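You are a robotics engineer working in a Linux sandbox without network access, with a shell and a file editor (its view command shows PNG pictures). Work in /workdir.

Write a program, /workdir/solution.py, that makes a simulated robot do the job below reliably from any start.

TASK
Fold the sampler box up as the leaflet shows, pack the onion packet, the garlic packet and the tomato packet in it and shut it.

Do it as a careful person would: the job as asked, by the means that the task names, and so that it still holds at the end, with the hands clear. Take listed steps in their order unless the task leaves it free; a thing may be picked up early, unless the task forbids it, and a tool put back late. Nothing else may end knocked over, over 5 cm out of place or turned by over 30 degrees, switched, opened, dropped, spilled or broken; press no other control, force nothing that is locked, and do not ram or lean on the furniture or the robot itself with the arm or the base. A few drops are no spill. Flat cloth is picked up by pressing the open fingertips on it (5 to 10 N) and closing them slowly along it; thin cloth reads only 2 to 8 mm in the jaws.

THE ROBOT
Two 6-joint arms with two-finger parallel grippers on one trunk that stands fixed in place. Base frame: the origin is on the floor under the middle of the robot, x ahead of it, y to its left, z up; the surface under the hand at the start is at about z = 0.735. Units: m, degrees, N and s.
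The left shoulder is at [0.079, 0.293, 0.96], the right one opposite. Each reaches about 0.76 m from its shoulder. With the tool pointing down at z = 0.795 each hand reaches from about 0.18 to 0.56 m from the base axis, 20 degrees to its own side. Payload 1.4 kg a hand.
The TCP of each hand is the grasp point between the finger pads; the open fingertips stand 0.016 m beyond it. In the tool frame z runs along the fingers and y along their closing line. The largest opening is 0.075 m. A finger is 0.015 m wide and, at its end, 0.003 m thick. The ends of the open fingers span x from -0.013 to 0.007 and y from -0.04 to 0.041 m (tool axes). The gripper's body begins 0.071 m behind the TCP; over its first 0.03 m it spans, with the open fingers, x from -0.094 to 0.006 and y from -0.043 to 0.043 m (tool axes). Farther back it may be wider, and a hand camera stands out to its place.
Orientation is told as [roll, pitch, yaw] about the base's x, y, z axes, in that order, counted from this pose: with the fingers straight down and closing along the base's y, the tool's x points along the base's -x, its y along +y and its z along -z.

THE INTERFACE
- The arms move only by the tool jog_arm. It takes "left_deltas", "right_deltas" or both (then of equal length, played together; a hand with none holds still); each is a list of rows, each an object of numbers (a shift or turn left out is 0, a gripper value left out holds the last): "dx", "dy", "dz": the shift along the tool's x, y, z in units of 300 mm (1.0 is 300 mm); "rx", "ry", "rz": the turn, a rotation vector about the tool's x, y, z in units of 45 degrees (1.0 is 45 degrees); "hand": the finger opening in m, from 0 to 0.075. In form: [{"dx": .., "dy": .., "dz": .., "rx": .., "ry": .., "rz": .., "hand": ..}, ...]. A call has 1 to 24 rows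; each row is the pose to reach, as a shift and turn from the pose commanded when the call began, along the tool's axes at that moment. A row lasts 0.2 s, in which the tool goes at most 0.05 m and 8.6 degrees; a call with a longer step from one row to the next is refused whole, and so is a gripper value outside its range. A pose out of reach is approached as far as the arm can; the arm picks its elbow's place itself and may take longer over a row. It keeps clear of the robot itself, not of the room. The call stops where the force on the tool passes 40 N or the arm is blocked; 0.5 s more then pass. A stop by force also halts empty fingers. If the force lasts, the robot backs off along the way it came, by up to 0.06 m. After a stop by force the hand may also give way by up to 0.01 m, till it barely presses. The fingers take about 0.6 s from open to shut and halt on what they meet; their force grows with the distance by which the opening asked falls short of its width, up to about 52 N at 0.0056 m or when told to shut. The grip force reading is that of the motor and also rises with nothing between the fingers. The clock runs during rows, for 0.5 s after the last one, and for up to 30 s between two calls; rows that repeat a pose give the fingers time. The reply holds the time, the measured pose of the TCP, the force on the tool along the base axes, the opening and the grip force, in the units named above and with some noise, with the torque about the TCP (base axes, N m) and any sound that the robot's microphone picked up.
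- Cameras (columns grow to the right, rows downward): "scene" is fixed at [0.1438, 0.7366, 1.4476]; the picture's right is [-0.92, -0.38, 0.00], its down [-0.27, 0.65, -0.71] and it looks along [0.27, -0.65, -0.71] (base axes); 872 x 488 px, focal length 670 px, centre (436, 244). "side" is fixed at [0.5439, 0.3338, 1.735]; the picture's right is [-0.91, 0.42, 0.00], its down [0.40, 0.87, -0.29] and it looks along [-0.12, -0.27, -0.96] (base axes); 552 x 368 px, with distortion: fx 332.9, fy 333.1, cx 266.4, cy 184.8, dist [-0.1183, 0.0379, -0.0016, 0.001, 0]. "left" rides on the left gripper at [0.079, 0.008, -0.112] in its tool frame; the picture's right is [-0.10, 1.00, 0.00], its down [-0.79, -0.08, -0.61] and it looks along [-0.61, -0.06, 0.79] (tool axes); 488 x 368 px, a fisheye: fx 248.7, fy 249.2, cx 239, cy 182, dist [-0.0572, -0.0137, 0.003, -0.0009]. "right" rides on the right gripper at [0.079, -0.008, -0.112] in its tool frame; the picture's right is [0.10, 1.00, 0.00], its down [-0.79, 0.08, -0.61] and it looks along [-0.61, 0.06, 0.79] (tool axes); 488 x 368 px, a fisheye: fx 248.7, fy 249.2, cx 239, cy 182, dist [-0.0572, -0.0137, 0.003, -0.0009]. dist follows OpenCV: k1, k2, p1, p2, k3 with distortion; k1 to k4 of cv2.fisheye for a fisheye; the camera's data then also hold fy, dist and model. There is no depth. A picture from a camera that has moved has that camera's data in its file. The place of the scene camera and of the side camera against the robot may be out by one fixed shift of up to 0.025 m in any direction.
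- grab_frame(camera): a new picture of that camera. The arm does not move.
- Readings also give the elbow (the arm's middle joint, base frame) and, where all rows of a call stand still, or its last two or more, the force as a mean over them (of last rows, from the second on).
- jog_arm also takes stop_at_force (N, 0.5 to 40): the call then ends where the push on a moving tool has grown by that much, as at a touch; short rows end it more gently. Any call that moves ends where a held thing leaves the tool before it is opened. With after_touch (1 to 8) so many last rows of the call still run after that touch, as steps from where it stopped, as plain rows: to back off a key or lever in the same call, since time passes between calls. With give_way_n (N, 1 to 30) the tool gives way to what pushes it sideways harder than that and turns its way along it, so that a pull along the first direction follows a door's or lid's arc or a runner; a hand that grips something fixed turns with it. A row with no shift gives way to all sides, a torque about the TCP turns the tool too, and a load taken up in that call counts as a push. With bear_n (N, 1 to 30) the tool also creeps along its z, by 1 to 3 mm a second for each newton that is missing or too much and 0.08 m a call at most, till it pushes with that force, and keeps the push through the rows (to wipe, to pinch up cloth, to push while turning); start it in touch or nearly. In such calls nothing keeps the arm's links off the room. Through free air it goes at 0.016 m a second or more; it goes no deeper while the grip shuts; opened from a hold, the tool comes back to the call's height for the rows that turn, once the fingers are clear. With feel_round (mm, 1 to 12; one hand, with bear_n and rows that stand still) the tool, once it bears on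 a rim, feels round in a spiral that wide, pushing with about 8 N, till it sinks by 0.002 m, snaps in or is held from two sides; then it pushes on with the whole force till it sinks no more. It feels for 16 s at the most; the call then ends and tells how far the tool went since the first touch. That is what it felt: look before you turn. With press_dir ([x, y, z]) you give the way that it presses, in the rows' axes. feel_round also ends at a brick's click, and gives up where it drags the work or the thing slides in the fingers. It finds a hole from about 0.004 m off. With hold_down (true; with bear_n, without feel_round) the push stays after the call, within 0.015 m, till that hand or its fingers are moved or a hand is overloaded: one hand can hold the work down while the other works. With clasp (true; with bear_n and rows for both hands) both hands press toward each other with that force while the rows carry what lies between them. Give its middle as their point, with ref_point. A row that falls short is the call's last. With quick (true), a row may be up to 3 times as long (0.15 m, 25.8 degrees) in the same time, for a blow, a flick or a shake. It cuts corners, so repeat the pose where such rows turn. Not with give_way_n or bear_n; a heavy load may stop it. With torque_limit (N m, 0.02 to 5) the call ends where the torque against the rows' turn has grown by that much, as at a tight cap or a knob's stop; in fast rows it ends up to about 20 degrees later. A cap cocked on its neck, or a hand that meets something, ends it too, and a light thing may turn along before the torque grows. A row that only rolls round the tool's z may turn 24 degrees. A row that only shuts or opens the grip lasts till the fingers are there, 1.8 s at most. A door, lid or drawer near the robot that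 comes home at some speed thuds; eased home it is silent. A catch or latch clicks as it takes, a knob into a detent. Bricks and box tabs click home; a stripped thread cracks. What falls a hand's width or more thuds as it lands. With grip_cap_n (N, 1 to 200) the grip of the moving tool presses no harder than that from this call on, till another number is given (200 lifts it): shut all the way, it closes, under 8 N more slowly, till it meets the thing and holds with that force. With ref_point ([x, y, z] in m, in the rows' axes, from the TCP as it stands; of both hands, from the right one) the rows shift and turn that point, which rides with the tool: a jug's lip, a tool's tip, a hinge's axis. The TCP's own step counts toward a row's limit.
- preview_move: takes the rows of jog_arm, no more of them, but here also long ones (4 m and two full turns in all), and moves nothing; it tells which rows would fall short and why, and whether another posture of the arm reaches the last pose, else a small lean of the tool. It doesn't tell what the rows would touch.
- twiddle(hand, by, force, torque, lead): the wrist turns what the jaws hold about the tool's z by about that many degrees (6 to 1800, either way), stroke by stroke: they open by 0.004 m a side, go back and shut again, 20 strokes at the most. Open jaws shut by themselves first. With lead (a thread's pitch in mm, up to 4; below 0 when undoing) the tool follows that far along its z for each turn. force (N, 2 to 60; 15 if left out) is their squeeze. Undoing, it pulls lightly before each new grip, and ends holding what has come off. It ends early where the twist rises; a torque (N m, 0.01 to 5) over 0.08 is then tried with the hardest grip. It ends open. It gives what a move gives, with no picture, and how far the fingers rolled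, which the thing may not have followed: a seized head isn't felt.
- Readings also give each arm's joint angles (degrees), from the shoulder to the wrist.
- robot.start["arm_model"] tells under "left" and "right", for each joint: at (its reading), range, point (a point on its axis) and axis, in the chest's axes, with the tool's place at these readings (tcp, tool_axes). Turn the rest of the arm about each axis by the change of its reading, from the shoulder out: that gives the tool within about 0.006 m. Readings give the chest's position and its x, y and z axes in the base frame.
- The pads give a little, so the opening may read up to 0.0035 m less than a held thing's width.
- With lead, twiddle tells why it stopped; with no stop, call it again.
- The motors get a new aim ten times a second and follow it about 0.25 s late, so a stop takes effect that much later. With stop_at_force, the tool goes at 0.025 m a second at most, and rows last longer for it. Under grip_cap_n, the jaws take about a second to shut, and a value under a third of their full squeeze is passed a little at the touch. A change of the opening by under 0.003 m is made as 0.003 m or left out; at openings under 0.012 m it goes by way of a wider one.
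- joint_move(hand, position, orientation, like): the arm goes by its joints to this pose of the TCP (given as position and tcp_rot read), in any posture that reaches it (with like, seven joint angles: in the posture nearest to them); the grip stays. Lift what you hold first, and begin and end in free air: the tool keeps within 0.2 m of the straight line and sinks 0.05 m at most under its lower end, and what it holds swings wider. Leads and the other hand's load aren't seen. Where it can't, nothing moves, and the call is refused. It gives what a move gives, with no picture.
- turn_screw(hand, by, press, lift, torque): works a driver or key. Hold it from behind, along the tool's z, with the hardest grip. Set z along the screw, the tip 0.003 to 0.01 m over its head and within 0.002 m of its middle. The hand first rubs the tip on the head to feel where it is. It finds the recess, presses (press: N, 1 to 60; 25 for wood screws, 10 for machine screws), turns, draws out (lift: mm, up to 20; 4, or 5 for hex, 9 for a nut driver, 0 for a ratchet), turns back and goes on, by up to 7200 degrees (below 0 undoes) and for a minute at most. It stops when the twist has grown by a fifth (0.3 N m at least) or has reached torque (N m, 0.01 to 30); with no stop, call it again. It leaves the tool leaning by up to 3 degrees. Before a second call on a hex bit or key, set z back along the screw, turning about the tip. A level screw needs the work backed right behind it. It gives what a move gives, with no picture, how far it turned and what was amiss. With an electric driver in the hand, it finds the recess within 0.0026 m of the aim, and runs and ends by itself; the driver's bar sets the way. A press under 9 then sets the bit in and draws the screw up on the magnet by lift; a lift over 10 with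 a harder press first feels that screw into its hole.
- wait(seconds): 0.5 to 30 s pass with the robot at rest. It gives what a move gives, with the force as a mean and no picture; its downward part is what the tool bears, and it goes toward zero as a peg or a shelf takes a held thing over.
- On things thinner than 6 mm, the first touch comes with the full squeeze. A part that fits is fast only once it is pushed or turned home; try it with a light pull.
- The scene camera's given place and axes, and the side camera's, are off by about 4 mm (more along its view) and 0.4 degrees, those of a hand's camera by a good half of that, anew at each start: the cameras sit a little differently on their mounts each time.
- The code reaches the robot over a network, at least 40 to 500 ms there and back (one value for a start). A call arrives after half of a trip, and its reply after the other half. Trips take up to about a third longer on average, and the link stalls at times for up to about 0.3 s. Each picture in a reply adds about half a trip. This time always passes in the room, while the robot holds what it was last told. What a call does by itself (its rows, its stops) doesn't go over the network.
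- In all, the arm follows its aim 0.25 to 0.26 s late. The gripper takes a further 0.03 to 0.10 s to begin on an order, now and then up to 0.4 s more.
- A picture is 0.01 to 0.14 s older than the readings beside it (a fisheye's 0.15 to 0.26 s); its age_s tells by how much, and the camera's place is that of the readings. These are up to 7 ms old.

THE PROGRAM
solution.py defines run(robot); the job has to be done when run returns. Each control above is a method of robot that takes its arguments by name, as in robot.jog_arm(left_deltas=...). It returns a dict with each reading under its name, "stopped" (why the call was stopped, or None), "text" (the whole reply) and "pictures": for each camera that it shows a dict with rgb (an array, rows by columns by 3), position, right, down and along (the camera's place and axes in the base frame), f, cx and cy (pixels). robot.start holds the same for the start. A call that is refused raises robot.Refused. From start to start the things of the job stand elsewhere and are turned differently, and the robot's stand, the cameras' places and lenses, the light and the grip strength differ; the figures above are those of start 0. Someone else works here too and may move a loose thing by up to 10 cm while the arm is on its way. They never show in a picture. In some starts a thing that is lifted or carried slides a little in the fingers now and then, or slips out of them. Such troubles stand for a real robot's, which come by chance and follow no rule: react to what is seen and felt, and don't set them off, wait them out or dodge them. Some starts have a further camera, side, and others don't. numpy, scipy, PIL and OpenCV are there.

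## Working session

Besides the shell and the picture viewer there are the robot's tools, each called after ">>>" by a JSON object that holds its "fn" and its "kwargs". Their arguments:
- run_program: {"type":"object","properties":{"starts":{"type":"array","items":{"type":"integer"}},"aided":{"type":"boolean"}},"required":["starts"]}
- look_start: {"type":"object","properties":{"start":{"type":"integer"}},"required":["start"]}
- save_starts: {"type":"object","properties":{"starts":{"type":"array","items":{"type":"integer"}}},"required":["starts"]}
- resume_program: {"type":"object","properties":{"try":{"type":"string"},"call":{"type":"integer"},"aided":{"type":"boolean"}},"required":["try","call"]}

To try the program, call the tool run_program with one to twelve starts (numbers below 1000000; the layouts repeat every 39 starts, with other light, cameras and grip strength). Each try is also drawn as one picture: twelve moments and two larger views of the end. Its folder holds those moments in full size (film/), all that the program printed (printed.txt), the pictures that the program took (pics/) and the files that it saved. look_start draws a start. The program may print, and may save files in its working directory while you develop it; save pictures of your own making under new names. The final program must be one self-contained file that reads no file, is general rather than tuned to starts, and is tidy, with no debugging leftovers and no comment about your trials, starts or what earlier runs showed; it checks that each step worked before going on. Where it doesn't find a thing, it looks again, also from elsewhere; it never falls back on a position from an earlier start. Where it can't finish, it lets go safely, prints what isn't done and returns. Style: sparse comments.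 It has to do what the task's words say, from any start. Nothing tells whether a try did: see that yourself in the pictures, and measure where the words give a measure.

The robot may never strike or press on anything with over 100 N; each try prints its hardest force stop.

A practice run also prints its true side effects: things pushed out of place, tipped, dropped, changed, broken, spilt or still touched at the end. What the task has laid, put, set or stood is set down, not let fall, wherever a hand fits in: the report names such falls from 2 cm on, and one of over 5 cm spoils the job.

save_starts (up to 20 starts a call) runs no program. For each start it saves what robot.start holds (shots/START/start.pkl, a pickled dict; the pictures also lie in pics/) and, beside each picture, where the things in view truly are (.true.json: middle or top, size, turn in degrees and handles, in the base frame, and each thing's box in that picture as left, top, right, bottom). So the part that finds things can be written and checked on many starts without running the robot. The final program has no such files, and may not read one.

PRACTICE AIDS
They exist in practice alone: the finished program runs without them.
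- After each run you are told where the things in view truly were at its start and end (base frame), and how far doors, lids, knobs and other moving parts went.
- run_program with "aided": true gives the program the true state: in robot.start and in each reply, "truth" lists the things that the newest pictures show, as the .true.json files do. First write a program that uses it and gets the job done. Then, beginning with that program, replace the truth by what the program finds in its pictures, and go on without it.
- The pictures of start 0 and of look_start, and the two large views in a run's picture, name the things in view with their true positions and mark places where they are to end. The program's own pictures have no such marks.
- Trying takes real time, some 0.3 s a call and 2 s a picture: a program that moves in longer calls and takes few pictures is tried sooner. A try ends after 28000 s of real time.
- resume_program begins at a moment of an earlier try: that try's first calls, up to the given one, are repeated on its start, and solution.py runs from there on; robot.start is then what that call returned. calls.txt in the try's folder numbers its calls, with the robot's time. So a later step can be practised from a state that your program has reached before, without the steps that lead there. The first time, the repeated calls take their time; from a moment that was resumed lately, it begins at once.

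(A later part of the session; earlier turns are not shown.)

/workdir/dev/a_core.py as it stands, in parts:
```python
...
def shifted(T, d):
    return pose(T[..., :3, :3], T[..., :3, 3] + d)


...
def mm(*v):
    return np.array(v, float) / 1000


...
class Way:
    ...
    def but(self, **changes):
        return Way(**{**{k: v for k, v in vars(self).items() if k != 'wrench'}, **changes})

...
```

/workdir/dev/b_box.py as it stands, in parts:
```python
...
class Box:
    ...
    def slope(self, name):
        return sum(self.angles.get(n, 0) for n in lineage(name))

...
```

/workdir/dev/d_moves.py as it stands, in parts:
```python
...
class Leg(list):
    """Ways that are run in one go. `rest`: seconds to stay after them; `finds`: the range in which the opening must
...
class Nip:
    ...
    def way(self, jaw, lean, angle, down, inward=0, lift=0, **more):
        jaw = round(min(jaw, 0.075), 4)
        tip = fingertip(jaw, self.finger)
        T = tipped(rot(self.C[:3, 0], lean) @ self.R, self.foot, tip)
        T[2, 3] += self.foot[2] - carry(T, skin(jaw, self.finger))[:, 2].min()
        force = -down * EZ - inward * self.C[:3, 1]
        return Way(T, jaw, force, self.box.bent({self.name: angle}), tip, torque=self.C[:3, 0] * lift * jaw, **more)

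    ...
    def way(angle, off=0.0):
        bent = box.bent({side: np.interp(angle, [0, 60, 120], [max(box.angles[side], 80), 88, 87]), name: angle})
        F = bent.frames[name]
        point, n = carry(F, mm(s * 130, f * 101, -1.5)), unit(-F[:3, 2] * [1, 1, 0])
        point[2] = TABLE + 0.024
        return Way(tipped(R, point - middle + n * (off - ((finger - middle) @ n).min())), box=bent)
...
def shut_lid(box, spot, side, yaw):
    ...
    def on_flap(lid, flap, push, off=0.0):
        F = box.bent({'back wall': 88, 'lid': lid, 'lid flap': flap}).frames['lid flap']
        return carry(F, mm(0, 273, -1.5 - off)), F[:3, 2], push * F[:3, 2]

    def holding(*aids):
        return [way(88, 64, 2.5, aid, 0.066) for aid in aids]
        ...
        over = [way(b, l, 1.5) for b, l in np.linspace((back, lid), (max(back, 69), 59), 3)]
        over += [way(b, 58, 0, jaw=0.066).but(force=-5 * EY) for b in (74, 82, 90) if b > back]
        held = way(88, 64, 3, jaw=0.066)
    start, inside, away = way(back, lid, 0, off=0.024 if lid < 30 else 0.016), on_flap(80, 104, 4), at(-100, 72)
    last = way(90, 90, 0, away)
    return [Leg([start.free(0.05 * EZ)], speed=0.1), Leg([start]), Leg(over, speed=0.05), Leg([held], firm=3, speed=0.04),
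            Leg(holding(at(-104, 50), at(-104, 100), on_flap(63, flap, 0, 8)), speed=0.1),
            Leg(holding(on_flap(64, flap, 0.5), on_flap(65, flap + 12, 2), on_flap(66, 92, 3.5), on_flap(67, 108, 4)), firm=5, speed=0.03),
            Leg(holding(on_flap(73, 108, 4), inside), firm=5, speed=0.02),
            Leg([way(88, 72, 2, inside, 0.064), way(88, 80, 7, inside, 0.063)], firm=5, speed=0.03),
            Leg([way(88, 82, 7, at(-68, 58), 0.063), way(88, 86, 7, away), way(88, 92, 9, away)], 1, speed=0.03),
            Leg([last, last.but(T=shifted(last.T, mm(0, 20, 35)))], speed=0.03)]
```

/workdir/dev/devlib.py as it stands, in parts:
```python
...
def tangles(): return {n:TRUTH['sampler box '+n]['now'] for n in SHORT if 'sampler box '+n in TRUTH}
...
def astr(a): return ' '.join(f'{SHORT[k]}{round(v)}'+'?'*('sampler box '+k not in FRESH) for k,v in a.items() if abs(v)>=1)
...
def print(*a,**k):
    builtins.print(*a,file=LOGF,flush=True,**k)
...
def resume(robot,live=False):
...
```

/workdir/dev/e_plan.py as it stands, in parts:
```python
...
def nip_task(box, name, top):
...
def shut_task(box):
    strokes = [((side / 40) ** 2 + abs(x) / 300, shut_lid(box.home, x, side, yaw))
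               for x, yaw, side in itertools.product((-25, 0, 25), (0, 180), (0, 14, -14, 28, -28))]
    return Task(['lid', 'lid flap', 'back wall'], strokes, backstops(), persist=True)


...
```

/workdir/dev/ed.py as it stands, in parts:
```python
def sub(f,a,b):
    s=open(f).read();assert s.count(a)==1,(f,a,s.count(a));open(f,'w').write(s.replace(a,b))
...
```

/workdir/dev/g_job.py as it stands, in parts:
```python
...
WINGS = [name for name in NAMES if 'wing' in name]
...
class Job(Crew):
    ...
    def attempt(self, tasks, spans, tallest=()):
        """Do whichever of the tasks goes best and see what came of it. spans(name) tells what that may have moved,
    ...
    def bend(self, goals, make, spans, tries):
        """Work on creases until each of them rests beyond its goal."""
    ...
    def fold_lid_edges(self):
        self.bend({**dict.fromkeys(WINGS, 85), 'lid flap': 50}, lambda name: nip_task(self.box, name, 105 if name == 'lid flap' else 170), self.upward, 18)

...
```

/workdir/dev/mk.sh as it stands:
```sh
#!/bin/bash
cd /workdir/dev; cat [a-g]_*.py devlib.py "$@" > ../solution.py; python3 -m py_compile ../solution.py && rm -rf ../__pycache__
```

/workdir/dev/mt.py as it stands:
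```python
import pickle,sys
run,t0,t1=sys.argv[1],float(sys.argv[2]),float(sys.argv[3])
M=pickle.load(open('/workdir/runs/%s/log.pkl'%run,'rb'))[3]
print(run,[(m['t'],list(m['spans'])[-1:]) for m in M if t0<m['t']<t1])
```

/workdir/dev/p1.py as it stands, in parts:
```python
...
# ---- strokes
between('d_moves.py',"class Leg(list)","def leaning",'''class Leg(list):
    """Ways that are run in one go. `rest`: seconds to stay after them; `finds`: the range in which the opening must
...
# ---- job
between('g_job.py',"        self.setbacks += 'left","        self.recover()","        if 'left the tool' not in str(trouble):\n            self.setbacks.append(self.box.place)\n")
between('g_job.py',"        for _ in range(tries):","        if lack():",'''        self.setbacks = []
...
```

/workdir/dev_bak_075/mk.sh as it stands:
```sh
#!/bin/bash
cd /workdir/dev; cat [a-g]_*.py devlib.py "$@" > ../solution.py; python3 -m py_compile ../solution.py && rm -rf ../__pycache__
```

```bash
cd /workdir/dev; echo 10; python3 tl.py ../runs/088_start10 1724 1765 B,L,P,LW,RW -7,-5 | cut -c1-170; echo 22; python3 tl.py ../runs/088_start22 1767 1805 B,L,P,LW,RW -16,-6| cut -c1-170; echo 23;  python3 tl.py ../runs/088_start23 1895 1935 B,L,P,LW,RW 11,-9| cut -c1-170
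```

```text
10
1728.6 348,85,737 -18 0 B91 L22 LW89 RW85 P64 | l 9,86,105 j74.9 g0 e-4,15,41 F0,0,4 | r 11,-64,34 j0.0 g16 e2,2,3 F-1,-2,2
1730.6 348,86,736 -18 0 B91 L46 LW89 RW86 P64 | l 11,64,66 j75.0 g0 e-3,-5,2 F-6,-1,4 | r 11,-65,34 j0.0 g16 e2,2,2 F-3,-5,3
1731.9 348,86,736 -18 0 B91 L61 LW89 RW88 P64 | l 11,56,55 j75.0 g0 e-2,-5,0 F5,3,1 | r 11,-64,34 j0.0 g16 e2,3,3 F-2,-4,2
1734.2 348,86,736 -18 0 B91 L62 LW89 RW88 P64 | l 11,56,55 j66.2 g0 e-2,-2,-3 F5,4,-1 | r 8,-60,102 j0.0 g17 e0,1,1 F-4,-5,1
1737.0 348,86,736 -18 0 B89 L66 LW89 RW88 P108 | l 11,55,54 j66.2 g1 e-3,-3,-3 F5,5,-1 | r 14,-42,77 j0.0 g16 e3,4,6 F-4,-9,2
1739.5 348,86,736 -18 0 B87 L68 LW89 RW88 P113 | l 11,56,54 j66.2 g1 e-3,-2,-4 F6,5,-2 | r 17,-38,51 j0.0 g16 e6,11,10 F-1,0,3
1740.8 348,86,736 -18 0 B87 L68 LW89 RW88 P109 | l 11,56,54 j66.2 g1 e-3,-2,-4 F5,4,0 | r 17,-42,49 j0.0 g16 e5,8,7 F0,-1,3
1741.8 348,85,736 -18 0 B87 L68 LW89 RW88 P102 | l 10,56,54 j66.2 g0 e-3,-3,-4 F4,5,-1 | r 15,-45,47 j0.0 g17 e4,4,5 F0,1,3
1743.7 347,83,736 -18 0 B91 L64 LW89 RW88 P107 | l 11,55,55 j63.2 g0 e-3,0,8 F0,10,10 | r 16,-44,46 j0.0 g16 e4,3,4 F0,0,4
1744.8 347,83,736 -18 0 B91 L64 LW89 RW88 P108 | l 10,56,54 j63.4 g0 e-4,0,8 F2,9,11 | r 16,-44,46 j0.0 g16 e4,3,4 F-1,-1,4
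1745.8 347,83,736 -18 0 B91 L64 LW89 RW88 P108 | l 10,56,54 j63.4 g0 e-4,0,7 F1,9,12 | r 15,-44,46 j0.0 g17 e4,2,4 F-1,-1,4
1746.9 347,83,736 -18 0 B91 L64 LW89 RW88 P108 | l 10,56,54 j63.5 g1 e-4,0,7 F1,9,15 | r 15,-44,46 j0.0 g16 e4,2,4 F0,-1,4
1748.0 347,83,736 -18 0 B91 L65 LW89 RW88 P108 | l 10,56,54 j63.5 g1 e-3,0,7 F3,9,14 | r 15,-44,46 j0.0 g17 e4,2,4 F-1,-1,4
1751.1 341,70,736 -20 0 B90 L84 LW89 RW88 P44 | l 9,72,37 j75.0 g0 e-4,-4,1 F4,1,7 | r 14,-80,65 j0.0 g16 e-2,-3,-3 F3,5,-2
1752.7 341,70,736 -20 0 B90 L84 LW89 RW88 P44 | l 9,72,37 j75.0 g0 e-4,-4,1 F4,1,8 | r 14,-80,65 j0.0 g16 e-2,-3,-3 F3,4,-2
1755.8 335,43,736 -19 0 B63 L54 LW89 RW85 P52 | l 13,121,71 j75.0 g0 e2,0,0 F0,0,-4 | r 9,-53,65 j0.0 g16 e-2,-3,-3 F2,3,-2
1757.5 334,41,736 -19 0 B56 L50 LW89 RW85 P52 | l 13,123,106 j75.0 g0 e2,0,0 F-1,-1,-4 | r 14,-46,129 j0.0 g16 e2,2,1 F-1,0,-4
1763.7 333,41,736 -18 0 B52 L48 LW89 RW85 P52 | l -32,123,216 j75.0 g0 e0,0,0 F-1,1,-3 | r -56,-89,217 j74.5 g0 e-1,1,1 F1,0,-4
1764.6 333,41,736 -18 0 B52 L48 LW89 RW85 P52 | l -33,123,216 j75.0 g0 e-1,0,0 F0,0,-4 | r -55,-90,218 j74.5 g0 e0,0,1 F1,-1,-4
22
1771.3 479,174,736 1 0 B91 L24 LW96 RW85 P64 | l 10,81,106 j74.9 g0 e-3,11,41 F1,2,4 | r 35,-67,35 j0.0 g12 e2,1,1 F-4,-5,2
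1773.4 479,175,736 2 0 B90 L45 LW96 RW85 P64 | l 14,63,70 j75.1 g0 e0,-7,5 F-5,-1,5 | r 33,-67,35 j0.0 g12 e2,1,2 F-6,-6,1
1774.6 479,175,736 2 0 B90 L58 LW96 RW87 P64 | l 14,55,58 j75.1 g0 e-1,-6,3 F7,3,1 | r 33,-67,35 j0.0 g12 e2,1,2 F-6,-6,2
1775.6 479,175,736 2 0 B90 L59 LW96 RW87 P64 | l 14,56,56 j75.1 g0 e-1,-5,2 F5,2,1 | r 34,-67,35 j0.0 g12 e2,2,2 F-6,-6,1
1777.9 479,175,736 2 0 B90 L61 LW96 RW87 P64 | l 13,54,57 j66.1 g0 e-1,-3,-1 F5,2,0 | r 36,-62,104 j0.0 g12 e-1,3,1 F-8,-5,0
1780.5 479,175,736 2 0 B90 L64 LW96 RW87 P114 | l 13,53,55 j66.1 g0 e-1,-4,-3 F6,6,0 | r 35,-43,77 j0.0 g12 e-1,4,5 F-8,-10,2
1782.9 480,176,736 2 0 B90 L65 LW96 RW87 P119 | l 12,53,55 j66.2 g1 e-1,-4,-3 F3,4,-1 | r 39,-39,61 j0.0 g12 e4,14,17 F1,-2,3
1784.2 480,176,736 3 0 B90 L64 LW96 RW87 P110 | l 13,52,55 j66.1 g1 e-1,-4,-3 F3,4,-1 | r 40,-45,55 j0.0 g12 e7,8,12 F0,0,2
1785.2 480,176,736 3 0 B90 L64 LW96 RW87 P102 | l 13,52,55 j66.2 g1 e-1,-4,-3 F3,3,-2 | r 40,-50,52 j0.0 g12 e7,3,8 F0,-1,3
1787.0 480,173,736 4 0 B91 L64 LW96 RW87 P103 | l 13,54,55 j63.2 g0 e-2,0,9 F4,9,8 | r 41,-50,51 j0.0 g11 e8,1,8 F-1,-1,4
1788.0 480,173,736 4 0 B91 L64 LW96 RW87 P103 | l 13,55,55 j63.2 g1 e-2,1,8 F4,8,10 | r 41,-50,51 j0.0 g12 e8,1,8 F0,-1,4
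1789.1 480,173,736 4 0 B91 L64 LW96 RW87 P103 | l 13,55,55 j63.4 g1 e-2,1,8 F5,8,11 | r 41,-50,51 j0.0 g12 e8,1,8 F1,-1,3
1790.1 480,173,736 4 0 B91 L64 LW96 RW87 P103 | l 13,55,55 j63.4 g2 e-2,1,8 F4,8,13 | r 41,-50,51 j0.0 g12 e8,1,8 F1,-1,4
1793.1 479,166,736 2 0 B89 L86 LW96 RW88 P42 | l 14,63,39 j73.1 g2 e-1,-3,3 F4,1,8 | r 35,-89,63 j0.0 g12 e1,-2,-7 F7,5,-2
1794.7 479,166,736 2 0 B89 L86 LW96 RW88 P42 | l 14,63,39 j73.1 g2 e0,-3,3 F5,0,7 | r 35,-89,63 j0.0 g12 e1,-2,-7 F7,5,-2
1797.8 480,163,736 3 0 B78 L60 LW96 RW86 P55 | l 16,86,70 j72.7 g0 e0,-1,-1 F-1,-1,-3 | r 33,-87,63 j0.0 g12 e1,-2,-6 F6,5,-2
1799.4 482,146,736 6 0 B61 L53 LW96 RW85 P55 | l 20,103,105 j72.7 g0 e0,-1,-1 F0,0,-4 | r 31,-70,128 j0.0 g12 e3,-1,-2 F-2,0,-3
23
1895.2 392,154,736 15 0 B42? L0 LW92 RW94 P62 | l -21,289,72 j75.1 g0 e0,1,0 F0,-1,3 | r -15,-52,35 j0.0 g0 e1,-1,2 F-7,-3,2
1900.9 394,155,737 14 1 B91 L18 LW92 RW94 P62 | l -25,100,103 j74.8 g0 e-2,16,40 F-1,2,4 | r -16,-52,34 j0.0 g0 e1,0,1 F-7,-5,2
1903.2 394,154,736 14 0 B91 L42 LW92 RW94 P62 | l -25,82,65 j75.1 g0 e-2,-3,2 F0,0,5 | r -16,-51,34 j0.0 g0 e1,0,1 F-7,-3,2
1904.6 394,154,736 14 0 B91 L55 LW92 RW94 P62 | l -25,74,55 j75.1 g0 e-3,-3,2 F0,3,5 | r -16,-51,34 j0.0 g0 e1,0,1 F-5,-2,1
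1907.1 394,154,736 14 0 B91 L57 LW92 RW94 P62 | l -25,73,57 j66.4 g0 e-2,-1,0 F5,2,-1 | r -13,-45,102 j0.0 g0 e-1,2,0 F-8,-3,0
1909.9 393,160,736 13 0 B90 L62 LW92 RW94 P105 | l -26,65,56 j66.4 g0 e-2,-2,-1 F0,4,0 | r -13,-32,77 j0.0 g0 e1,4,5 F-6,-7,2
1912.6 393,161,736 14 0 B89 L65 LW92 RW94 P110 | l -25,64,56 j66.7 g1 e-2,-2,0 F0,3,-1 | r -11,-28,55 j0.0 g0 e4,13,12 F1,-1,4
1914.0 393,161,736 14 0 B89 L64 LW92 RW94 P99 | l -25,64,56 j66.7 g1 e-2,-2,0 F2,2,-1 | r -11,-33,51 j0.0 g0 e3,7,8 F0,0,3
1915.3 393,161,736 14 0 B90 L64 LW92 RW94 P95 | l -25,64,56 j66.7 g1 e-2,-2,0 F-1,2,-1 | r -10,-37,49 j0.0 g0 e5,4,6 F-1,0,2
1917.3 397,156,736 15 0 B91 L63 LW92 RW94 P96 | l -25,65,55 j62.6 g0 e-1,-3,9 F-1,10,10 | r -11,-36,48 j0.0 g0 e7,-1,5 F1,-2,4
1918.6 397,156,736 15 0 B91 L63 LW92 RW94 P96 | l -26,65,54 j62.6 g0 e-1,-3,9 F-1,9,13 | r -11,-36,48 j0.0 g0 e7,-1,5 F-1,-3,5
1919.8 397,156,736 15 0 B91 L63 LW92 RW94 P96 | l -26,65,54 j62.6 g1 e-1,-2,8 F1,9,13 | r -11,-36,48 j0.0 g0 e7,-1,5 F1,-2,5
1921.1 397,155,736 15 0 B91 L63 LW92 RW94 P96 | l -26,66,54 j62.9 g1 e-1,-2,8 F-2,8,14 | r -11,-35,48 j0.0 g0 e7,-1,5 F0,-1,4
1924.3 395,154,736 14 0 B91 L85 LW92 RW94 P38 | l -26,74,36 j75.1 g0 e-2,0,1 F-3,3,10 | r -14,-79,65 j0.0 g0 e0,0,-4 F7,4,-1
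1926.2 395,154,736 14 0 B91 L85 LW92 RW94 P37 | l -26,74,36 j75.1 g0 e-2,0,1 F-3,2,10 | r -14,-79,65 j0.0 g0 e0,-1,-4 F7,4,-2
1929.4 397,149,736 14 0 B78 L60 LW92 RW94 P49 | l -23,96,71 j75.1 g0 e1,-2,1 F-1,-1,-3 | r -15,-74,65 j0.0 g0 e0,-1,-4 F6,2,-2
1931.3 403,126,736 14 0 B59 L53 LW92 RW94 P49 | l -23,120,105 j75.1 g0 e1,-2,1 F0,0,-4 | r -12,-49,129 j0.0 g0 e3,0,0 F-1,1,-2
```

```bash
cd /workdir/dev; python3 - <<'E'
from PIL import Image
P='/workdir/runs/089_start39/pics/'
o=Image.new('RGB',(1500,1000))
for i,n in enumerate((2082,2088,2094)):
    im=Image.open(P+f'{n}_right.png').crop((170,90,320,240)).resize((500,500),Image.LANCZOS).point(lambda v:int(255*(v/255)**.6));o.paste(im,(500*i,0))
for i,n in enumerate((2083,2089,2095)):
    im=Image.open(P+f'{n}_scene.png').crop((380,160,600,380)).resize((500,500),Image.LANCZOS).point(lambda v:int(255*(v/255)**.6));o.paste(im,(500*i,500))
o.save('/workdir/pics/r1.png')
E
sed -n 1,60p c_reach.py
```

```text
# ---------------------------------------------------------------- reach and clearance

WRIST, HEEL = mm(-43.7, 0, -166.5), mm(-83, 0, -82)
BODY = np.array([(-18, 22, -88, 28), (-18, -22, -88, 28), (-70, 22, -88, 30), (-70, -22, -88, 30), (-44, 0, -118, 36),
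                 (-44, 0, -160, 38), (8, 0, -128, 16), (34, 0, -126, 15), (58, 0, -124, 15), (85, 0, -122, 23)]) / 1000
FINGER = np.array([(0, 2, 8, 9), (-8, 3, -9, 16), (-19, 7, -33, 24), (-16, 12, -58, 24), (-58, 12, -56, 27)]) / 1000
HAND = np.vstack([BODY, FINGER, FINGER * [1, -1, 1, 1]])
ARM_RADII = np.array([45, 45, 50, 42, 42, 42, 47, 45, 44]) / 1000
STAND_FRONT, STAND_TOP = 0.162, 0.9


@lru_cache(maxsize=256)
def skin(jaw, finger=0):
    """Points on one finger (1 or -1, by its side in y) or on both, in tool axes."""
    z = np.r_[16:-14:-2.0, -14:-67:-4.0]
    back, thick = np.interp(z, [-60, -42, 16], [-94, -55, -6]), np.interp(z, [-65, -15, 16], [25, 8, 3])
    return np.vstack([np.c_[7 + (back - 7) * u, s * (500 * jaw + thick * v), z]
                      for s in ([finger] if finger else [-1, 1]) for u, v in ((0, 0), (0, 1), (0.5, 1), (1, 1), (1, 0))]) / 1000


def balls(T, jaw):
    """The hand at poses T[..., 4, 4] as spheres (x, y, z, radius)."""
    spread = np.multiply.outer(jaw, np.outer([0] * 10 + [0.5] * 5 + [-0.5] * 5, EY))
    centres = carry(T, HAND[:, :3] + spread)
    return np.concatenate([centres, np.broadcast_to(HAND[:, 3:], centres.shape[:-1] + (1,))], -1)


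def posture(arm, T):
    """Closed-form joint angles for tool poses T[..., 4, 4], the degrees to spare, and sphere centres along the arm."""
    side = 1 if arm.name == 'right' else -1
    X, Z, W = T[..., :3, 0], T[..., :3, 2], T[..., :3, 3] + T[..., :3, :3] @ WRIST
    foot = np.array([*arm.points[0, :2], arm.points[1, 2]])
    azimuth = np.arctan2(W[..., 1] - foot[1], W[..., 0] - foot[0])
    u = np.stack([np.cos(azimuth), np.sin(azimuth), 0 * azimuth], -1)

    def towards(angle):
        return u * np.sin(angle)[..., None] + EZ * np.cos(angle)[..., None]
    pitch = np.arctan2((Z * u).sum(-1), Z[..., 2]) % (2 * np.pi)
    swing = np.arccos(np.clip(side * (Z * np.cross(EZ, u)).sum(-1), -1, 1))
    n = towards(pitch - np.pi / 2)
    roll = side * np.arctan2(-(np.cross(n, X) * Z).sum(-1), -(n * X).sum(-1))
    S, K = foot + 0.02 * u, W - 0.0739 * towards(pitch)
    r, h = ((K - S) * u).sum(-1), (K - S)[..., 2]
    a, b = 0.264, 0.2522
    cos = (r * r + h * h - a * a - b * b) / (2 * a * b)
    bend = np.arccos(np.clip(cos, -1, 1))
    lift = np.arctan2(r, h) - np.arctan2(b * np.sin(bend), a + b * np.cos(bend))
    elbow = bend + np.radians(13.76)
    q = np.stack([side * azimuth, lift, elbow, pitch - lift - elbow, swing, roll], -1)
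    spare = np.degrees(np.minimum(q - arm.limits[:, 0], arm.limits[:, 1] - q).min(-1))
    spare = np.minimum(spare, np.degrees(bend) - 22 - 100 * np.maximum(cos - 1, 0))
    spare = np.minimum(spare, 68 - np.abs(np.degrees(swing) - 90))
    E = S + a * towards(lift)
    chain = [S + (E - S) * k / 3 for k in (1, 2, 3)] + [E + (K - E) * k / 4 for k in (1, 2, 3, 4)] + [W, W + 0.05 * n]
    return q, spare, np.stack(chain, -2)


def limb(arm, T, jaw):
```

View /workdir/pics/r1.png

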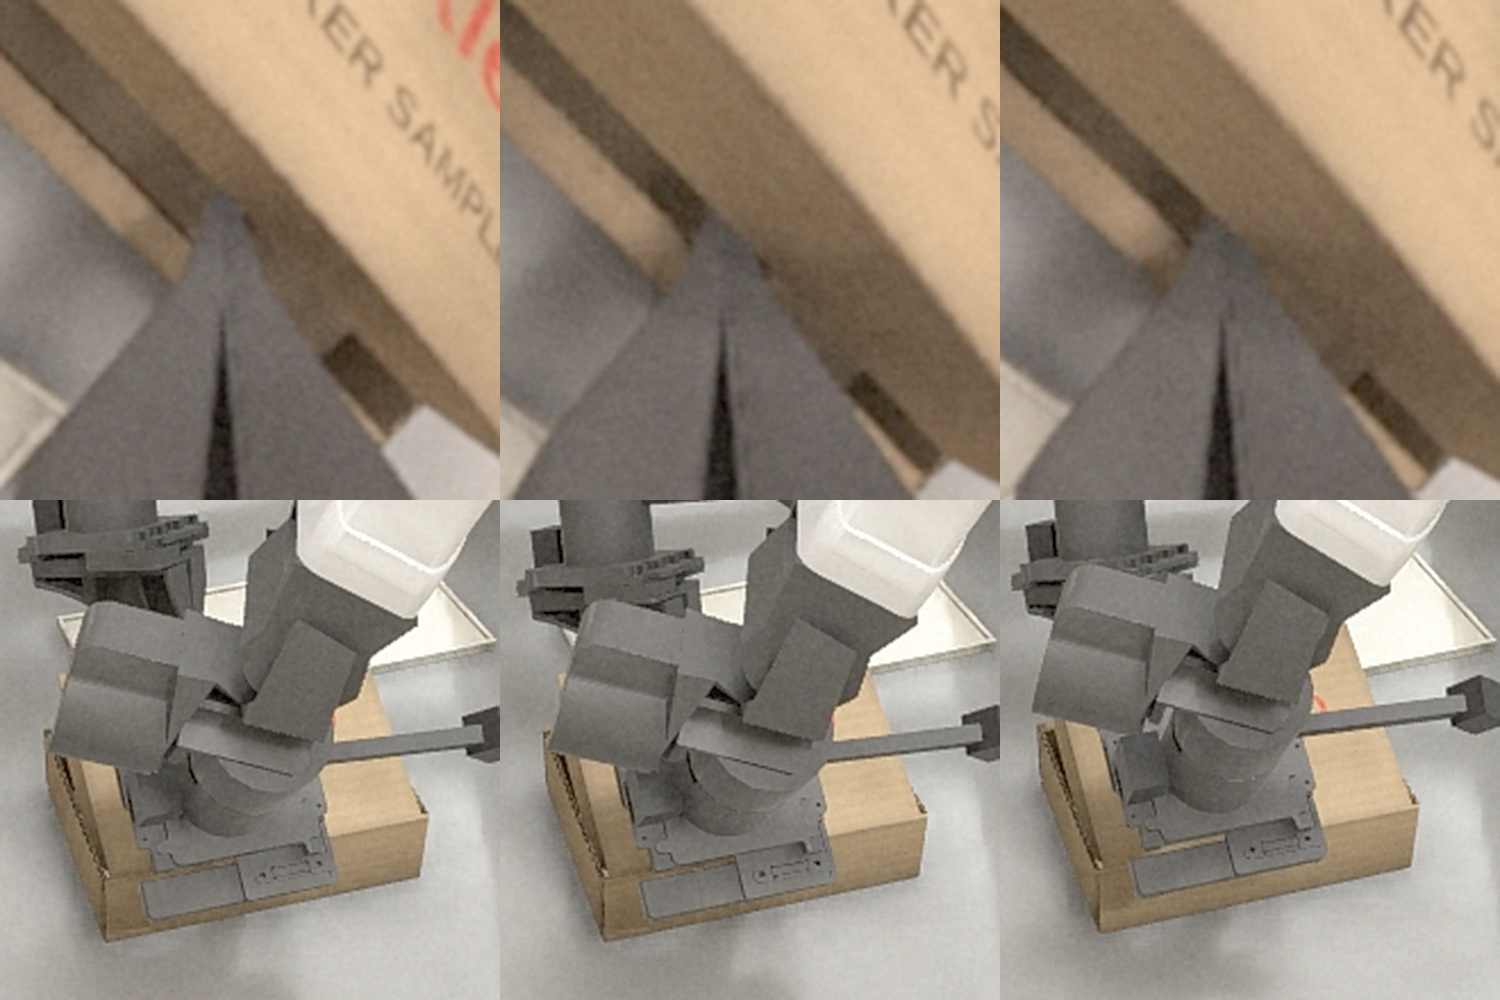

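```bash
cd /workdir/dev; echo 3; python3 tl.py ../runs/088_start3 1745 1765 B,L,P,LW,RW 2,4 | cut -c1-170|head -11; echo 7; python3 tl.py ../runs/088_start7 1599 1620 B,L,P,LW,RW 9,-7| cut -c1-170|head -11; echo 9;  python3 tl.py ../runs/088_start9 2566 2590 B,L,P,LW,RW -13,-2| cut -c1-170|head -12; echo 21;  python3 tl.py ../runs/088_start21 1647 1670 B,L,P,LW,RW 2,-8| cut -c1-170|head -12;  echo 28;  python3 tl.py ../runs/088_start28 1611 1640 B,L,P,LW,RW 0,1| cut -c1-170|head -14; grep -h "seen" ../runs/088_start{10,22,23,39,28}/log.txt | awk '{split($3,a,","); if (a[1]<90 && a[1]>-90 && a[2]<50 && a[2]>-50) print}'
```

```text
3
1746.9 423,27,736 -162 0 B91 L42 LW98 RW97 P59 | l -5,-76,35 j0.0 g44 e-5,3,2 F3,-3,2 | r -4,54,67 j74.9 g0 e1,-3,2 F-1,0,6
1748.1 423,27,736 -162 0 B91 L54 LW98 RW97 P59 | l -5,-76,35 j0.0 g44 e-5,3,2 F2,-2,1 | r -4,46,56 j74.9 g0 e1,-3,1 F-2,2,6
1750.2 423,27,736 -162 0 B91 L57 LW98 RW97 P59 | l -3,-74,105 j0.0 g44 e-1,1,2 F5,-4,0 | r -5,45,56 j65.3 g0 e1,-1,-2 F-2,2,1
1752.8 424,26,736 -162 0 B90 L62 LW98 RW97 P106 | l -5,-55,75 j0.0 g44 e-3,4,5 F4,-7,2 | r -3,39,55 j65.3 g0 e2,-5,-2 F-2,4,0
1755.2 424,26,736 -162 0 B90 L61 LW98 RW97 P110 | l -11,-52,53 j0.0 g44 e-8,11,11 F1,-1,4 | r -3,39,56 j65.3 g1 e2,-5,-2 F-4,2,1
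1756.4 424,26,736 -162 0 B90 L61 LW98 RW97 P105 | l -11,-56,52 j0.0 g44 e-8,8,9 F1,0,3 | r -3,39,56 j65.3 g1 e2,-5,-2 F-3,3,-1
1757.4 423,26,736 -162 0 B90 L61 LW98 RW97 P99 | l -11,-58,49 j0.0 g43 e-8,5,7 F0,0,3 | r -4,39,56 j65.3 g1 e2,-5,-2 F-3,3,1
1759.2 423,31,736 -162 0 B91 L62 LW98 RW97 P100 | l -9,-57,47 j0.0 g44 e-8,1,4 F0,0,3 | r -3,40,55 j62.4 g0 e1,-4,8 F-3,6,7
1760.2 423,31,736 -162 0 B91 L62 LW98 RW97 P100 | l -9,-57,47 j0.0 g43 e-8,1,4 F-1,0,3 | r -3,41,54 j62.4 g1 e1,-4,7 F-2,6,10
1761.1 423,31,736 -162 0 B90 L68 LW98 RW97 P111 | l -9,-57,47 j0.0 g44 e-7,1,4 F0,0,4 | r -3,39,50 j62.7 g2 e1,-5,3 F-3,3,8
1762.1 422,31,736 -162 0 B90 L69 LW98 RW97 P111 | l -10,-57,47 j0.0 g43 e-7,1,4 F0,0,3 | r -4,39,50 j62.7 g2 e1,-6,3 F-1,3,10
7
1599.0 374,47,737 37 0 B91 L22 LW86 RW100 P58 | l -4,75,107 j74.9 g0 e1,14,43 F1,2,5 | r 0,-76,29 j0.0 g19 e-1,0,-4 F5,-3,-3
1601.2 373,47,736 37 0 B91 L45 LW86 RW100 P58 | l -4,57,68 j75.0 g0 e-1,-4,3 F-1,0,4 | r 1,-77,29 j0.0 g20 e-1,0,-4 F3,-1,-1
1602.5 373,47,736 37 0 B91 L58 LW88 RW100 P58 | l -5,49,58 j75.0 g0 e-1,-3,3 F-3,5,4 | r 1,-77,29 j0.0 g20 e-1,0,-4 F4,-2,-2
1603.6 373,47,736 37 0 B91 L59 LW88 RW100 P58 | l -5,49,57 j75.0 g0 e-1,-4,2 F-3,4,4 | r 1,-77,29 j0.0 g20 e-1,0,-4 F3,-2,-2
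1605.9 376,46,736 37 0 B91 L60 LW88 RW100 P59 | l -5,49,58 j66.2 g0 e1,-3,1 F0,3,-1 | r 6,-71,99 j0.0 g20 e0,0,-5 F10,-4,-1
1608.7 372,50,736 36 0 B89 L67 LW88 RW100 P106 | l -3,43,56 j66.4 g1 e3,-3,-1 F-2,4,-1 | r 5,-56,72 j0.0 g19 e-1,1,0 F1,-5,3
1611.2 372,49,736 36 0 B89 L68 LW88 RW100 P107 | l -2,44,57 j66.4 g1 e3,-3,-1 F0,4,-1 | r 7,-55,49 j0.0 g19 e1,6,6 F1,-2,4
1612.3 372,49,736 36 0 B89 L68 LW88 RW100 P106 | l -2,44,57 j66.4 g1 e3,-3,-1 F-1,4,-1 | r 7,-55,48 j0.0 g19 e1,6,4 F-2,0,3
1613.4 372,49,737 36 0 B89 L68 LW88 RW100 P106 | l -2,44,56 j66.4 g1 e3,-3,-1 F1,3,-2 | r 7,-57,47 j0.0 g19 e1,4,4 F1,-1,4
1614.6 372,49,737 36 0 B89 L68 LW88 RW100 P106 | l -2,44,56 j66.4 g2 e3,-3,-1 F0,3,-2 | r 7,-58,47 j0.0 g20 e1,3,4 F1,0,4
1616.5 381,39,736 37 0 B91 L66 LW88 RW100 P112 | l -2,45,56 j63.4 g0 e4,-10,9 F-1,10,11 | r 7,-53,46 j0.0 g19 e3,-5,3 F0,-3,4
9
2569.4 326,88,737 -19 1 B91 L22 LW98 RW87 P63 | l -2,73,104 j74.9 g0 e-6,14,40 F0,2,4 | r 2,-77,32 j0.0 g0 e2,1,0 F-2,-5,3
2571.8 326,88,736 -19 0 B90 L44 LW98 RW87 P63 | l 0,57,67 j74.9 g0 e-4,-2,2 F-6,-2,4 | r 2,-78,32 j0.0 g0 e2,0,0 F-1,-5,3
2573.6 326,88,736 -19 0 B90 L60 LW98 RW88 P63 | l -1,48,54 j74.9 g0 e-5,-2,0 F4,3,2 | r 3,-77,32 j0.0 g0 e2,1,0 F-1,-5,1
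2576.2 326,88,736 -19 0 B90 L62 LW98 RW88 P63 | l -1,47,54 j66.6 g1 e-5,0,-3 F5,2,-1 | r 0,-72,101 j0.0 g0 e1,0,-1 F-3,-7,1
2579.5 328,91,736 -18 0 B90 L66 LW98 RW88 P103 | l -2,41,54 j66.6 g0 e-6,-2,-4 F4,4,0 | r 2,-59,72 j0.0 g0 e1,0,2 F-3,-9,3
2582.4 328,90,736 -17 0 B86 L80 LW98 RW88 P109 | l -1,44,53 j66.6 g1 e-6,-1,-5 F3,5,-1 | r 3,-56,50 j0.0 g0 e3,7,8 F-1,-3,5
2583.9 328,90,736 -17 0 B86 L81 LW98 RW88 P108 | l -1,44,53 j66.6 g0 e-6,-1,-5 F3,3,-1 | r 3,-57,49 j0.0 g0 e3,6,7 F-1,-2,4
2585.4 328,90,737 -17 0 B86 L81 LW98 RW88 P108 | l -1,43,53 j66.6 g1 e-6,-1,-5 F1,3,-2 | r 3,-58,48 j0.0 g0 e3,5,6 F-2,-1,5
2586.9 328,90,737 -17 0 B86 L81 LW98 RW88 P108 | l -2,43,53 j66.6 g1 e-6,-1,-5 F3,3,-3 | r 3,-59,48 j0.0 g0 e3,4,6 F-1,0,5
2588.4 328,90,737 -17 0 B86 L81 LW98 RW88 P108 | l -2,43,53 j66.6 g1 e-6,-1,-5 F3,4,-2 | r 2,-59,48 j0.0 g0 e3,4,6 F0,1,4
21
1647.7 390,-12,737 -19 0 B91 L23 LW91 RW94 P61 | l 1,74,104 j74.9 g0 e-3,14,39 F1,2,3 | r 3,-76,31 j0.0 g0 e3,0,-1 F-2,-4,1
1649.8 390,-12,736 -19 0 B90 L49 LW91 RW94 P61 | l 2,53,68 j74.9 g0 e-2,-7,4 F-1,-1,5 | r 3,-77,31 j0.0 g0 e3,0,-2 F-1,-4,2
1651.1 390,-11,736 -19 0 B90 L62 LW91 RW94 P61 | l 1,45,57 j74.9 g0 e-3,-6,2 F0,1,6 | r 3,-77,31 j0.0 g0 e3,0,-2 F-2,-3,2
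1653.4 390,-11,736 -19 0 B90 L66 LW91 RW94 P61 | l 1,43,56 j65.7 g1 e-3,-4,-1 F2,1,0 | r 6,-74,97 j0.0 g0 e2,0,-3 F-4,-5,0
1656.2 390,-11,736 -19 0 B87 L74 LW91 RW94 P100 | l 1,44,54 j65.7 g0 e-3,-4,-3 F1,4,-1 | r 5,-56,71 j0.0 g0 e1,-1,1 F-4,-9,3
1658.7 391,-10,736 -19 0 B86 L83 LW90 RW92 P107 | l 0,43,54 j65.7 g1 e-3,-3,-4 F1,3,1 | r 4,-58,50 j0.0 g0 e2,3,8 F-1,-5,9
1660.6 391,-9,736 -19 0 B90 L79 LW90 RW92 P118 | l 1,41,48 j63.0 g1 e-3,1,1 F4,7,7 | r 5,-58,50 j0.0 g0 e2,4,8 F-1,-5,7
1661.7 391,-9,736 -19 0 B90 L79 LW90 RW92 P118 | l 0,41,47 j63.0 g2 e-4,0,1 F4,8,6 | r 5,-58,50 j0.0 g0 e2,4,8 F0,-5,8
1662.8 391,-9,736 -19 0 B90 L79 LW90 RW92 P118 | l 0,41,47 j63.0 g1 e-4,1,1 F5,8,6 | r 5,-59,50 j0.0 g0 e2,4,7 F-1,-3,9
1666.2 390,-12,736 -20 0 B88 L95 LW90 RW92 P84 | l -1,49,35 j73.6 g2 e-4,0,-1 F0,2,9 | r 3,-105,67 j0.0 g0 e-2,-1,-1 F3,5,-2
1667.8 390,-12,736 -20 0 B88 L95 LW90 RW92 P84 | l 0,49,35 j73.6 g2 e-3,0,-1 F-1,3,9 | r 3,-105,67 j0.0 g0 e-2,-1,-1 F3,5,-2
28
1611.5 422,76,737 -2 0 B91 L22 LW99 RW95 P64 | l -2,77,105 j74.9 g0 e-3,14,41 F1,2,3 | r 6,-74,33 j0.2 g0 e3,0,1 F-5,-4,1
1613.6 422,76,736 -2 0 B91 L45 LW99 RW95 P64 | l 0,59,67 j75.0 g0 e-1,-3,3 F0,0,6 | r 6,-74,33 j0.4 g0 e3,0,1 F-5,-2,2
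1615.0 422,76,736 -2 0 B91 L57 LW99 RW95 P64 | l 0,51,57 j75.0 g0 e-1,-3,2 F0,2,6 | r 6,-74,33 j0.4 g0 e3,0,1 F-7,-4,2
1617.4 422,76,736 -2 0 B91 L60 LW99 RW95 P64 | l 0,50,57 j66.2 g1 e-1,-1,-1 F3,2,0 | r 5,-70,100 j0.4 g0 e0,1,0 F-7,-4,-1
1620.1 422,78,736 -1 0 B90 L64 LW99 RW95 P111 | l 0,46,56 j66.1 g0 e-2,-3,-1 F5,3,0 | r 4,-52,73 j0.2 g0 e0,2,3 F-7,-8,1
1622.7 422,78,736 -1 0 B86 L78 LW99 RW95 P112 | l 1,47,55 j66.2 g1 e-2,-2,-2 F4,3,0 | r 5,-52,52 j0.2 g0 e1,7,9 F1,-2,4
1623.8 422,78,736 -1 0 B86 L78 LW99 RW95 P109 | l 1,46,55 j66.2 g0 e-1,-2,-2 F4,3,-1 | r 5,-54,50 j0.2 g0 e1,5,8 F0,-1,5
1625.0 422,78,736 -1 0 B86 L78 LW99 RW95 P109 | l 1,47,55 j66.2 g1 e-1,-2,-2 F4,3,0 | r 6,-55,50 j0.1 g0 e2,4,7 F1,0,4
1626.1 422,78,736 -1 0 B86 L78 LW99 RW95 P109 | l 1,47,55 j66.2 g1 e-1,-2,-2 F4,3,-1 | r 7,-56,49 j0.1 g0 e3,3,7 F-4,-2,4
1628.0 423,77,736 -1 0 B90 L76 LW99 RW95 P118 | l -1,43,47 j63.7 g2 e-3,-1,0 F0,5,4 | r 6,-56,48 j0.0 g0 e3,2,6 F-4,-2,4
1631.4 423,69,736 -2 0 B87 L80 LW99 RW95 P93 | l -2,53,44 j75.0 g0 e-2,-4,8 F-2,5,14 | r 4,-96,66 j0.4 g0 e-1,-1,-3 F6,3,-1
1633.2 423,69,736 -2 0 B88 L79 LW100 RW95 P94 | l -2,53,44 j75.0 g0 e-2,-5,8 F-3,4,14 | r 4,-96,66 j0.4 g0 e-1,-1,-3 F7,3,-2
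1636.4 423,69,736 -2 0 B86 L80 LW100 RW95 P92 | l -1,75,69 j75.0 g0 e0,-1,-2 F0,-1,-4 | r 4,-96,66 j0.4 g0 e-1,-1,-2 F6,4,-1
1638.1 423,69,736 -2 0 B86 L80 LW100 RW95 P92 | l 0,74,106 j75.0 g0 e0,-2,0 F-1,-1,-4 | r 7,-95,129 j0.4 g0 e2,0,0 F0,0,-3
  seen onion -53,10,1 true -55,11,2 -179 0
  seen garlic 58,5,1 true 56,6,2 -178 0
  seen tomato 0,10,1 true -1,9,2 179 0
  seen onion -61,4,1 true -58,6,2 180 0
  seen garlic 52,-6,1 true 50,-2,2 179 0
  seen tomato 0,1,1 true 1,1,2 -178 0
  seen onion -61,-2,1 true -58,7,2 -178 0
  seen garlic 54,-7,1 true 56,-4,2 178 0
  seen tomato 0,5,1 true 2,8,2 -179 0
  seen onion -59,12,1 true -60,14,2 1 0
  seen garlic 62,20,1 true 59,17,2 3 0
  seen tomato -2,8,1 true -3,10,2 0 0
  seen onion -62,8,1 true -59,11,2 0 0
  seen garlic 56,7,1 true 55,14,2 -1 0
  seen tomato -3,8,1 true -1,14,2 1 0
```

```bash
cd /workdir/dev; cat ed.py; python3 - <<'E'
from ed import *
sub('d_moves.py',"mm(0, 273, -1.5 - off)","mm(0, 271, -1.5 - off)")
sub('d_moves.py',"""            Leg(holding(on_flap(73, 108, 4), inside), firm=5, speed=0.02),
            Leg([way(88, 72, 2, inside, 0.064), way(88, 80, 7, inside, 0.063)], firm=5, speed=0.03),
""","""            Leg([way(88, 68, 5, on_flap(68, 108, 4), 0.066), way(88, 74, 6, on_flap(74, 108, 4), 0.065), way(88, 80, 7, inside, 0.064)], firm=5, speed=0.02),
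""")
sub('d_moves.py',"Leg([last, last.but(T=shifted(last.T, mm(0, 20, 35)))], speed=0.03)]","Leg([last.but(T=shifted(last.T, mm(0, y, z))) for y, z in ((0, 0), (14, 12), (48, 36))], speed=0.04)]")
sub('g_job.py',"""        self.bend({**dict.fromkeys(WINGS, 85), 'lid flap': 50}, lambda name: nip_task(self.box, name, 105 if name == 'lid flap' else 170), self.upward, 18)""",
"""        def top(name):
            return 105 if name == 'lid flap' else 170 if self.box.angles[name] < 30 else 163
        self.bend({**dict.fromkeys(WINGS, 85), 'lid flap': 50}, lambda name: nip_task(self.box, name, top(name)), self.upward, 18)""")
E
cat > x2.py <<'E'
def main(robot):
    crew=resume(robot);VERBOSE[0]=1
    for _ in range(2):
        crew.attempt([shut_task(crew.box)], lambda name: {'back wall': (22, 92), 'lid': (-6, 100), 'lid flap': (0, 100)}, {'back wall': 60, 'lid': 56})
        if crew.box.slope('lid')>171: break
    print(astr(tangles()))
E
cat thaw.py; python3 mt.py ../runs/088_start10 1690 1720;  python3 mt.py ../runs/088_start22 1730 1760; python3 mt.py ../runs/088_start23 1860 1890;python3 mt.py ../runs/088_start39 2960 2990
```

```text
def sub(f,a,b):
    s=open(f).read();assert s.count(a)==1,(f,a,s.count(a));open(f,'w').write(s.replace(a,b))
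def between(f,a,b,new):
    s=open(f).read();i=s.index(a);j=s.index(b,i) if b else len(s);open(f,'w').write(s[:i]+new+s[j:])
# thaw.py RUN T [RUN T ...] -> st.py with STATES keyed by time; prints the call numbers
import sys,pickle,glob,re,numpy as np
out={}
for run,t in zip(sys.argv[1::2],sys.argv[2::2]):
    d='/workdir/runs/'+run;t=float(t)
    st,LOG,C,M=pickle.load(open(d+'/log.pkl','rb'))
    e=min(LOG,key=lambda e:abs(e['r']['t']-t));t=e['r']['t']
    marks=[(float(l.split()[3]),l.split()[1]) for l in open(d+'/log.txt') if l.startswith('mark')]
    tag=([m for m in marks if m[0]<=t+.01] or marks[:1])[-1][1]
    g={};exec(open(d+'/state_%s.py'%tag).read(),g);S=g['STATE']
    S['arms']={h:dict(qc=a['qc'].tolist(),qg=a['qg'].tolist(),way=np.array(a['way']).tolist(),w=a['w'].tolist(),jaw=a.get('jaw',0.)) for h,a in e['arms'].items()}
    TT={}
    for x in LOG:
        if x['r']['t']<=t: TT.update({k['name']:k for k in x['r'].get('truth',[])})
    S['truth']=TT
    if 'box' in e and e['box']: S['place'],S['angles']=next((x for x in LOG if x['r']['t']>t),e)['box']
    else:
        errs=[[float(v) for v in re.search(r'err (\S+)',l).group(1).split(',')] for l in open(d+'/log.txt') if l.startswith('>') and float(re.search(r' t (\S+)',l).group(1))<=t]
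        b=TT['sampler box'];S['place']=(np.array([*b['centre'][:2],b['yaw']])+np.array(errs[-1])/[1e3,1e3,1]).tolist()
        S['angles']={k:float(TT.get('sampler box '+k,{}).get('now',0.)) for k in S['angles']}
    S['clicks']=sum(l.count('click') for x in LOG if x['r']['t']<=t for l in x['r']['text'].splitlines() if 'heard' in l) or S['clicks']
    call=[l.split()[0] for l in open(d+'/calls.txt') if l[0].isdigit() and abs(float(l.split()[1])-t)<.051 and 'grab' not in l and 'preview' not in l]
    print(run,'call',call,'t',t);out[t]=S
open('/workdir/dev/st.py','w').write('STATES=%r\n'%out)
../runs/088_start10 [(1708.8, [])]
../runs/088_start22 [(1753.5, [])]
../runs/088_start23 [(1872.7, [])]
../runs/088_start39 [(2978.2, [])]
```

```bash
cd /workdir/dev; python3 thaw.py 088_start10 1708.8 088_start22 1753.5 088_start23 1880.1 088_start39 2984.3 088_start3 1727 088_start7 1581.3; python3 mt.py ../runs/088_start3 1700 1735; ./mk.sh x2.py st.py
```

```text
088_start10 call ['1128'] t 1708.8
088_start22 call ['1206'] t 1753.5
088_start23 call ['1100'] t 1880.1
088_start39 call ['1983'] t 2984.3
088_start3 call ['1256'] t 1727.8
088_start7 call ['1015'] t 1581.3
../runs/088_start3 [(1727.8, [])]
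```

>>> {"fn": "resume_program", "kwargs": {"try": "088_start39", "call": 1983, "aided": true}}

```text
start 39: the program ran to its end; ended at 3034 s after 28 calls; force stops 0; side effects: none; picture: runs/090_start39/film.png
truly, at the start (base frame, m): sampler box middle [0.281, 0.179, 0.736], turned -93.0 degrees; onion packet middle [0.278, -0.117, 0.751], turned 18.0 degrees; sampler box inside top [0.283, 0.179, 0.738], turned -93.0 degrees; garlic packet middle [0.36, -0.085, 0.751], turned 21.0 degrees; tomato packet middle [0.442, -0.053, 0.751], turned 24.0 degrees; packet tray middle [0.36, -0.085, 0.74], turned -69.0 degrees; sampler box back wall middle [0.374, 0.174, 0.736], turned to -0.0 degrees (shut 90.0, open 0.0); sampler box left side middle [0.288, 0.299, 0.736], turned to 0.0 degrees (shut 90.0, open 0.0); sampler box left back ear middle [0.38, 0.293, 0.736], turned to 0.0 degrees (shut 90.0, open 0.0); sampler box front wall middle [0.188, 0.184, 0.736], turned to -0.0 degrees (shut 90.0, open 0.0); sampler box lid middle [0.461, 0.169, 0.736], turned to -0.0 degrees (shut 90.0, open 0.0); sampler box left lid wing middle [0.47, 0.278, 0.736], turned to 0.0 degrees (shut 90.0, open 0.0); sampler box left front ear middle [0.193, 0.304, 0.736], turned to -0.0 degrees (shut 90.0, open 0.0); sampler box wall top middle [0.161, 0.186, 0.736], turned to -0.0 degrees (shut 90.0, open 0.0); sampler box right back ear middle [0.366, 0.054, 0.736], turned to 0.0 degrees (shut 90.0, open 0.0); sampler box right side middle [0.274, 0.059, 0.736], turned to 0.0 degrees (shut 90.0, open 0.0)
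truly, at the end (base frame, m): sampler box middle [0.396, 0.121, 0.736], turned 18.0 degrees; onion packet middle [0.33, 0.113, 0.748], turned 19.0 degrees; sampler box inside top [0.395, 0.123, 0.738], turned 18.0 degrees; tomato packet middle [0.39, 0.129, 0.748], turned 18.0 degrees; sampler box lid middle [0.393, 0.128, 0.781], turned to 95.1 degrees (shut 90.0, open 0.0); sampler box left back ear middle [0.309, 0.163, 0.76], turned to 89.5 degrees (shut 90.0, open 0.0); sampler box back wall middle [0.374, 0.188, 0.76], turned to 87.5 degrees (shut 90.0, open 0.0); sampler box left lid wing middle [0.306, 0.098, 0.763], turned to 87.7 degrees (shut 90.0, open 0.0); sampler box left side middle [0.303, 0.092, 0.76], turned to 89.7 degrees (shut 90.0, open 0.0); sampler box wall top middle [0.416, 0.058, 0.784], turned to 87.9 degrees (shut 90.0, open 0.0); sampler box right lid wing middle [0.481, 0.153, 0.763], turned to 91.0 degrees (shut 90.0, open 0.0); sampler box lid flap middle [0.413, 0.066, 0.758], turned to 84.5 degrees (shut 90.0, open 0.0); sampler box inner wall middle [0.414, 0.062, 0.761], turned to 91.3 degrees (shut 90.0, open 0.0); sampler box front wall middle [0.417, 0.055, 0.76], turned to 89.4 degrees (shut 90.0, open 0.0); sampler box right side middle [0.488, 0.15, 0.76], turned to 89.7 degrees (shut 90.0, open 0.0); packet tray middle [0.361, -0.085, 0.74], turned -69.0 degrees
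truly, parts that move: sampler box back wall turns from 90 (shut) to 0 (open) degrees: -0 at the start, -0 to 90.6 on the way, 87.5 at the end; sampler box left side turns from 90 (shut) to 0 (open) degrees: 0 at the start, 0 to 89.7 on the way, 89.7 at the end; sampler box left back ear turns from 90 (shut) to 0 (open) degrees: 0 at the start, 0 to 90.8 on the way, 89.5 at the end; sampler box front wall turns from 90 (shut) to 0 (open) degrees: -0 at the start, -0 to 89.4 on the way, 89.4 at the end; sampler box lid turns from 90 (shut) to 0 (open) degrees: -0 at the start, -0 to 95.1 on the way, 95.1 at the end; sampler box left lid wing turns from 90 (shut) to 0 (open) degrees: 0 at the start, 0 to 87.7 on the way, 87.7 at the end; sampler box left front ear turns from 90 (shut) to 0 (open) degrees: -0 at the start, -0 to 89.6 on the way, 89.6 at the end; sampler box wall top turns from 90 (shut) to 0 (open) degrees: -0 at the start, -0 to 87.9 on the way, 87.9 at the end
```

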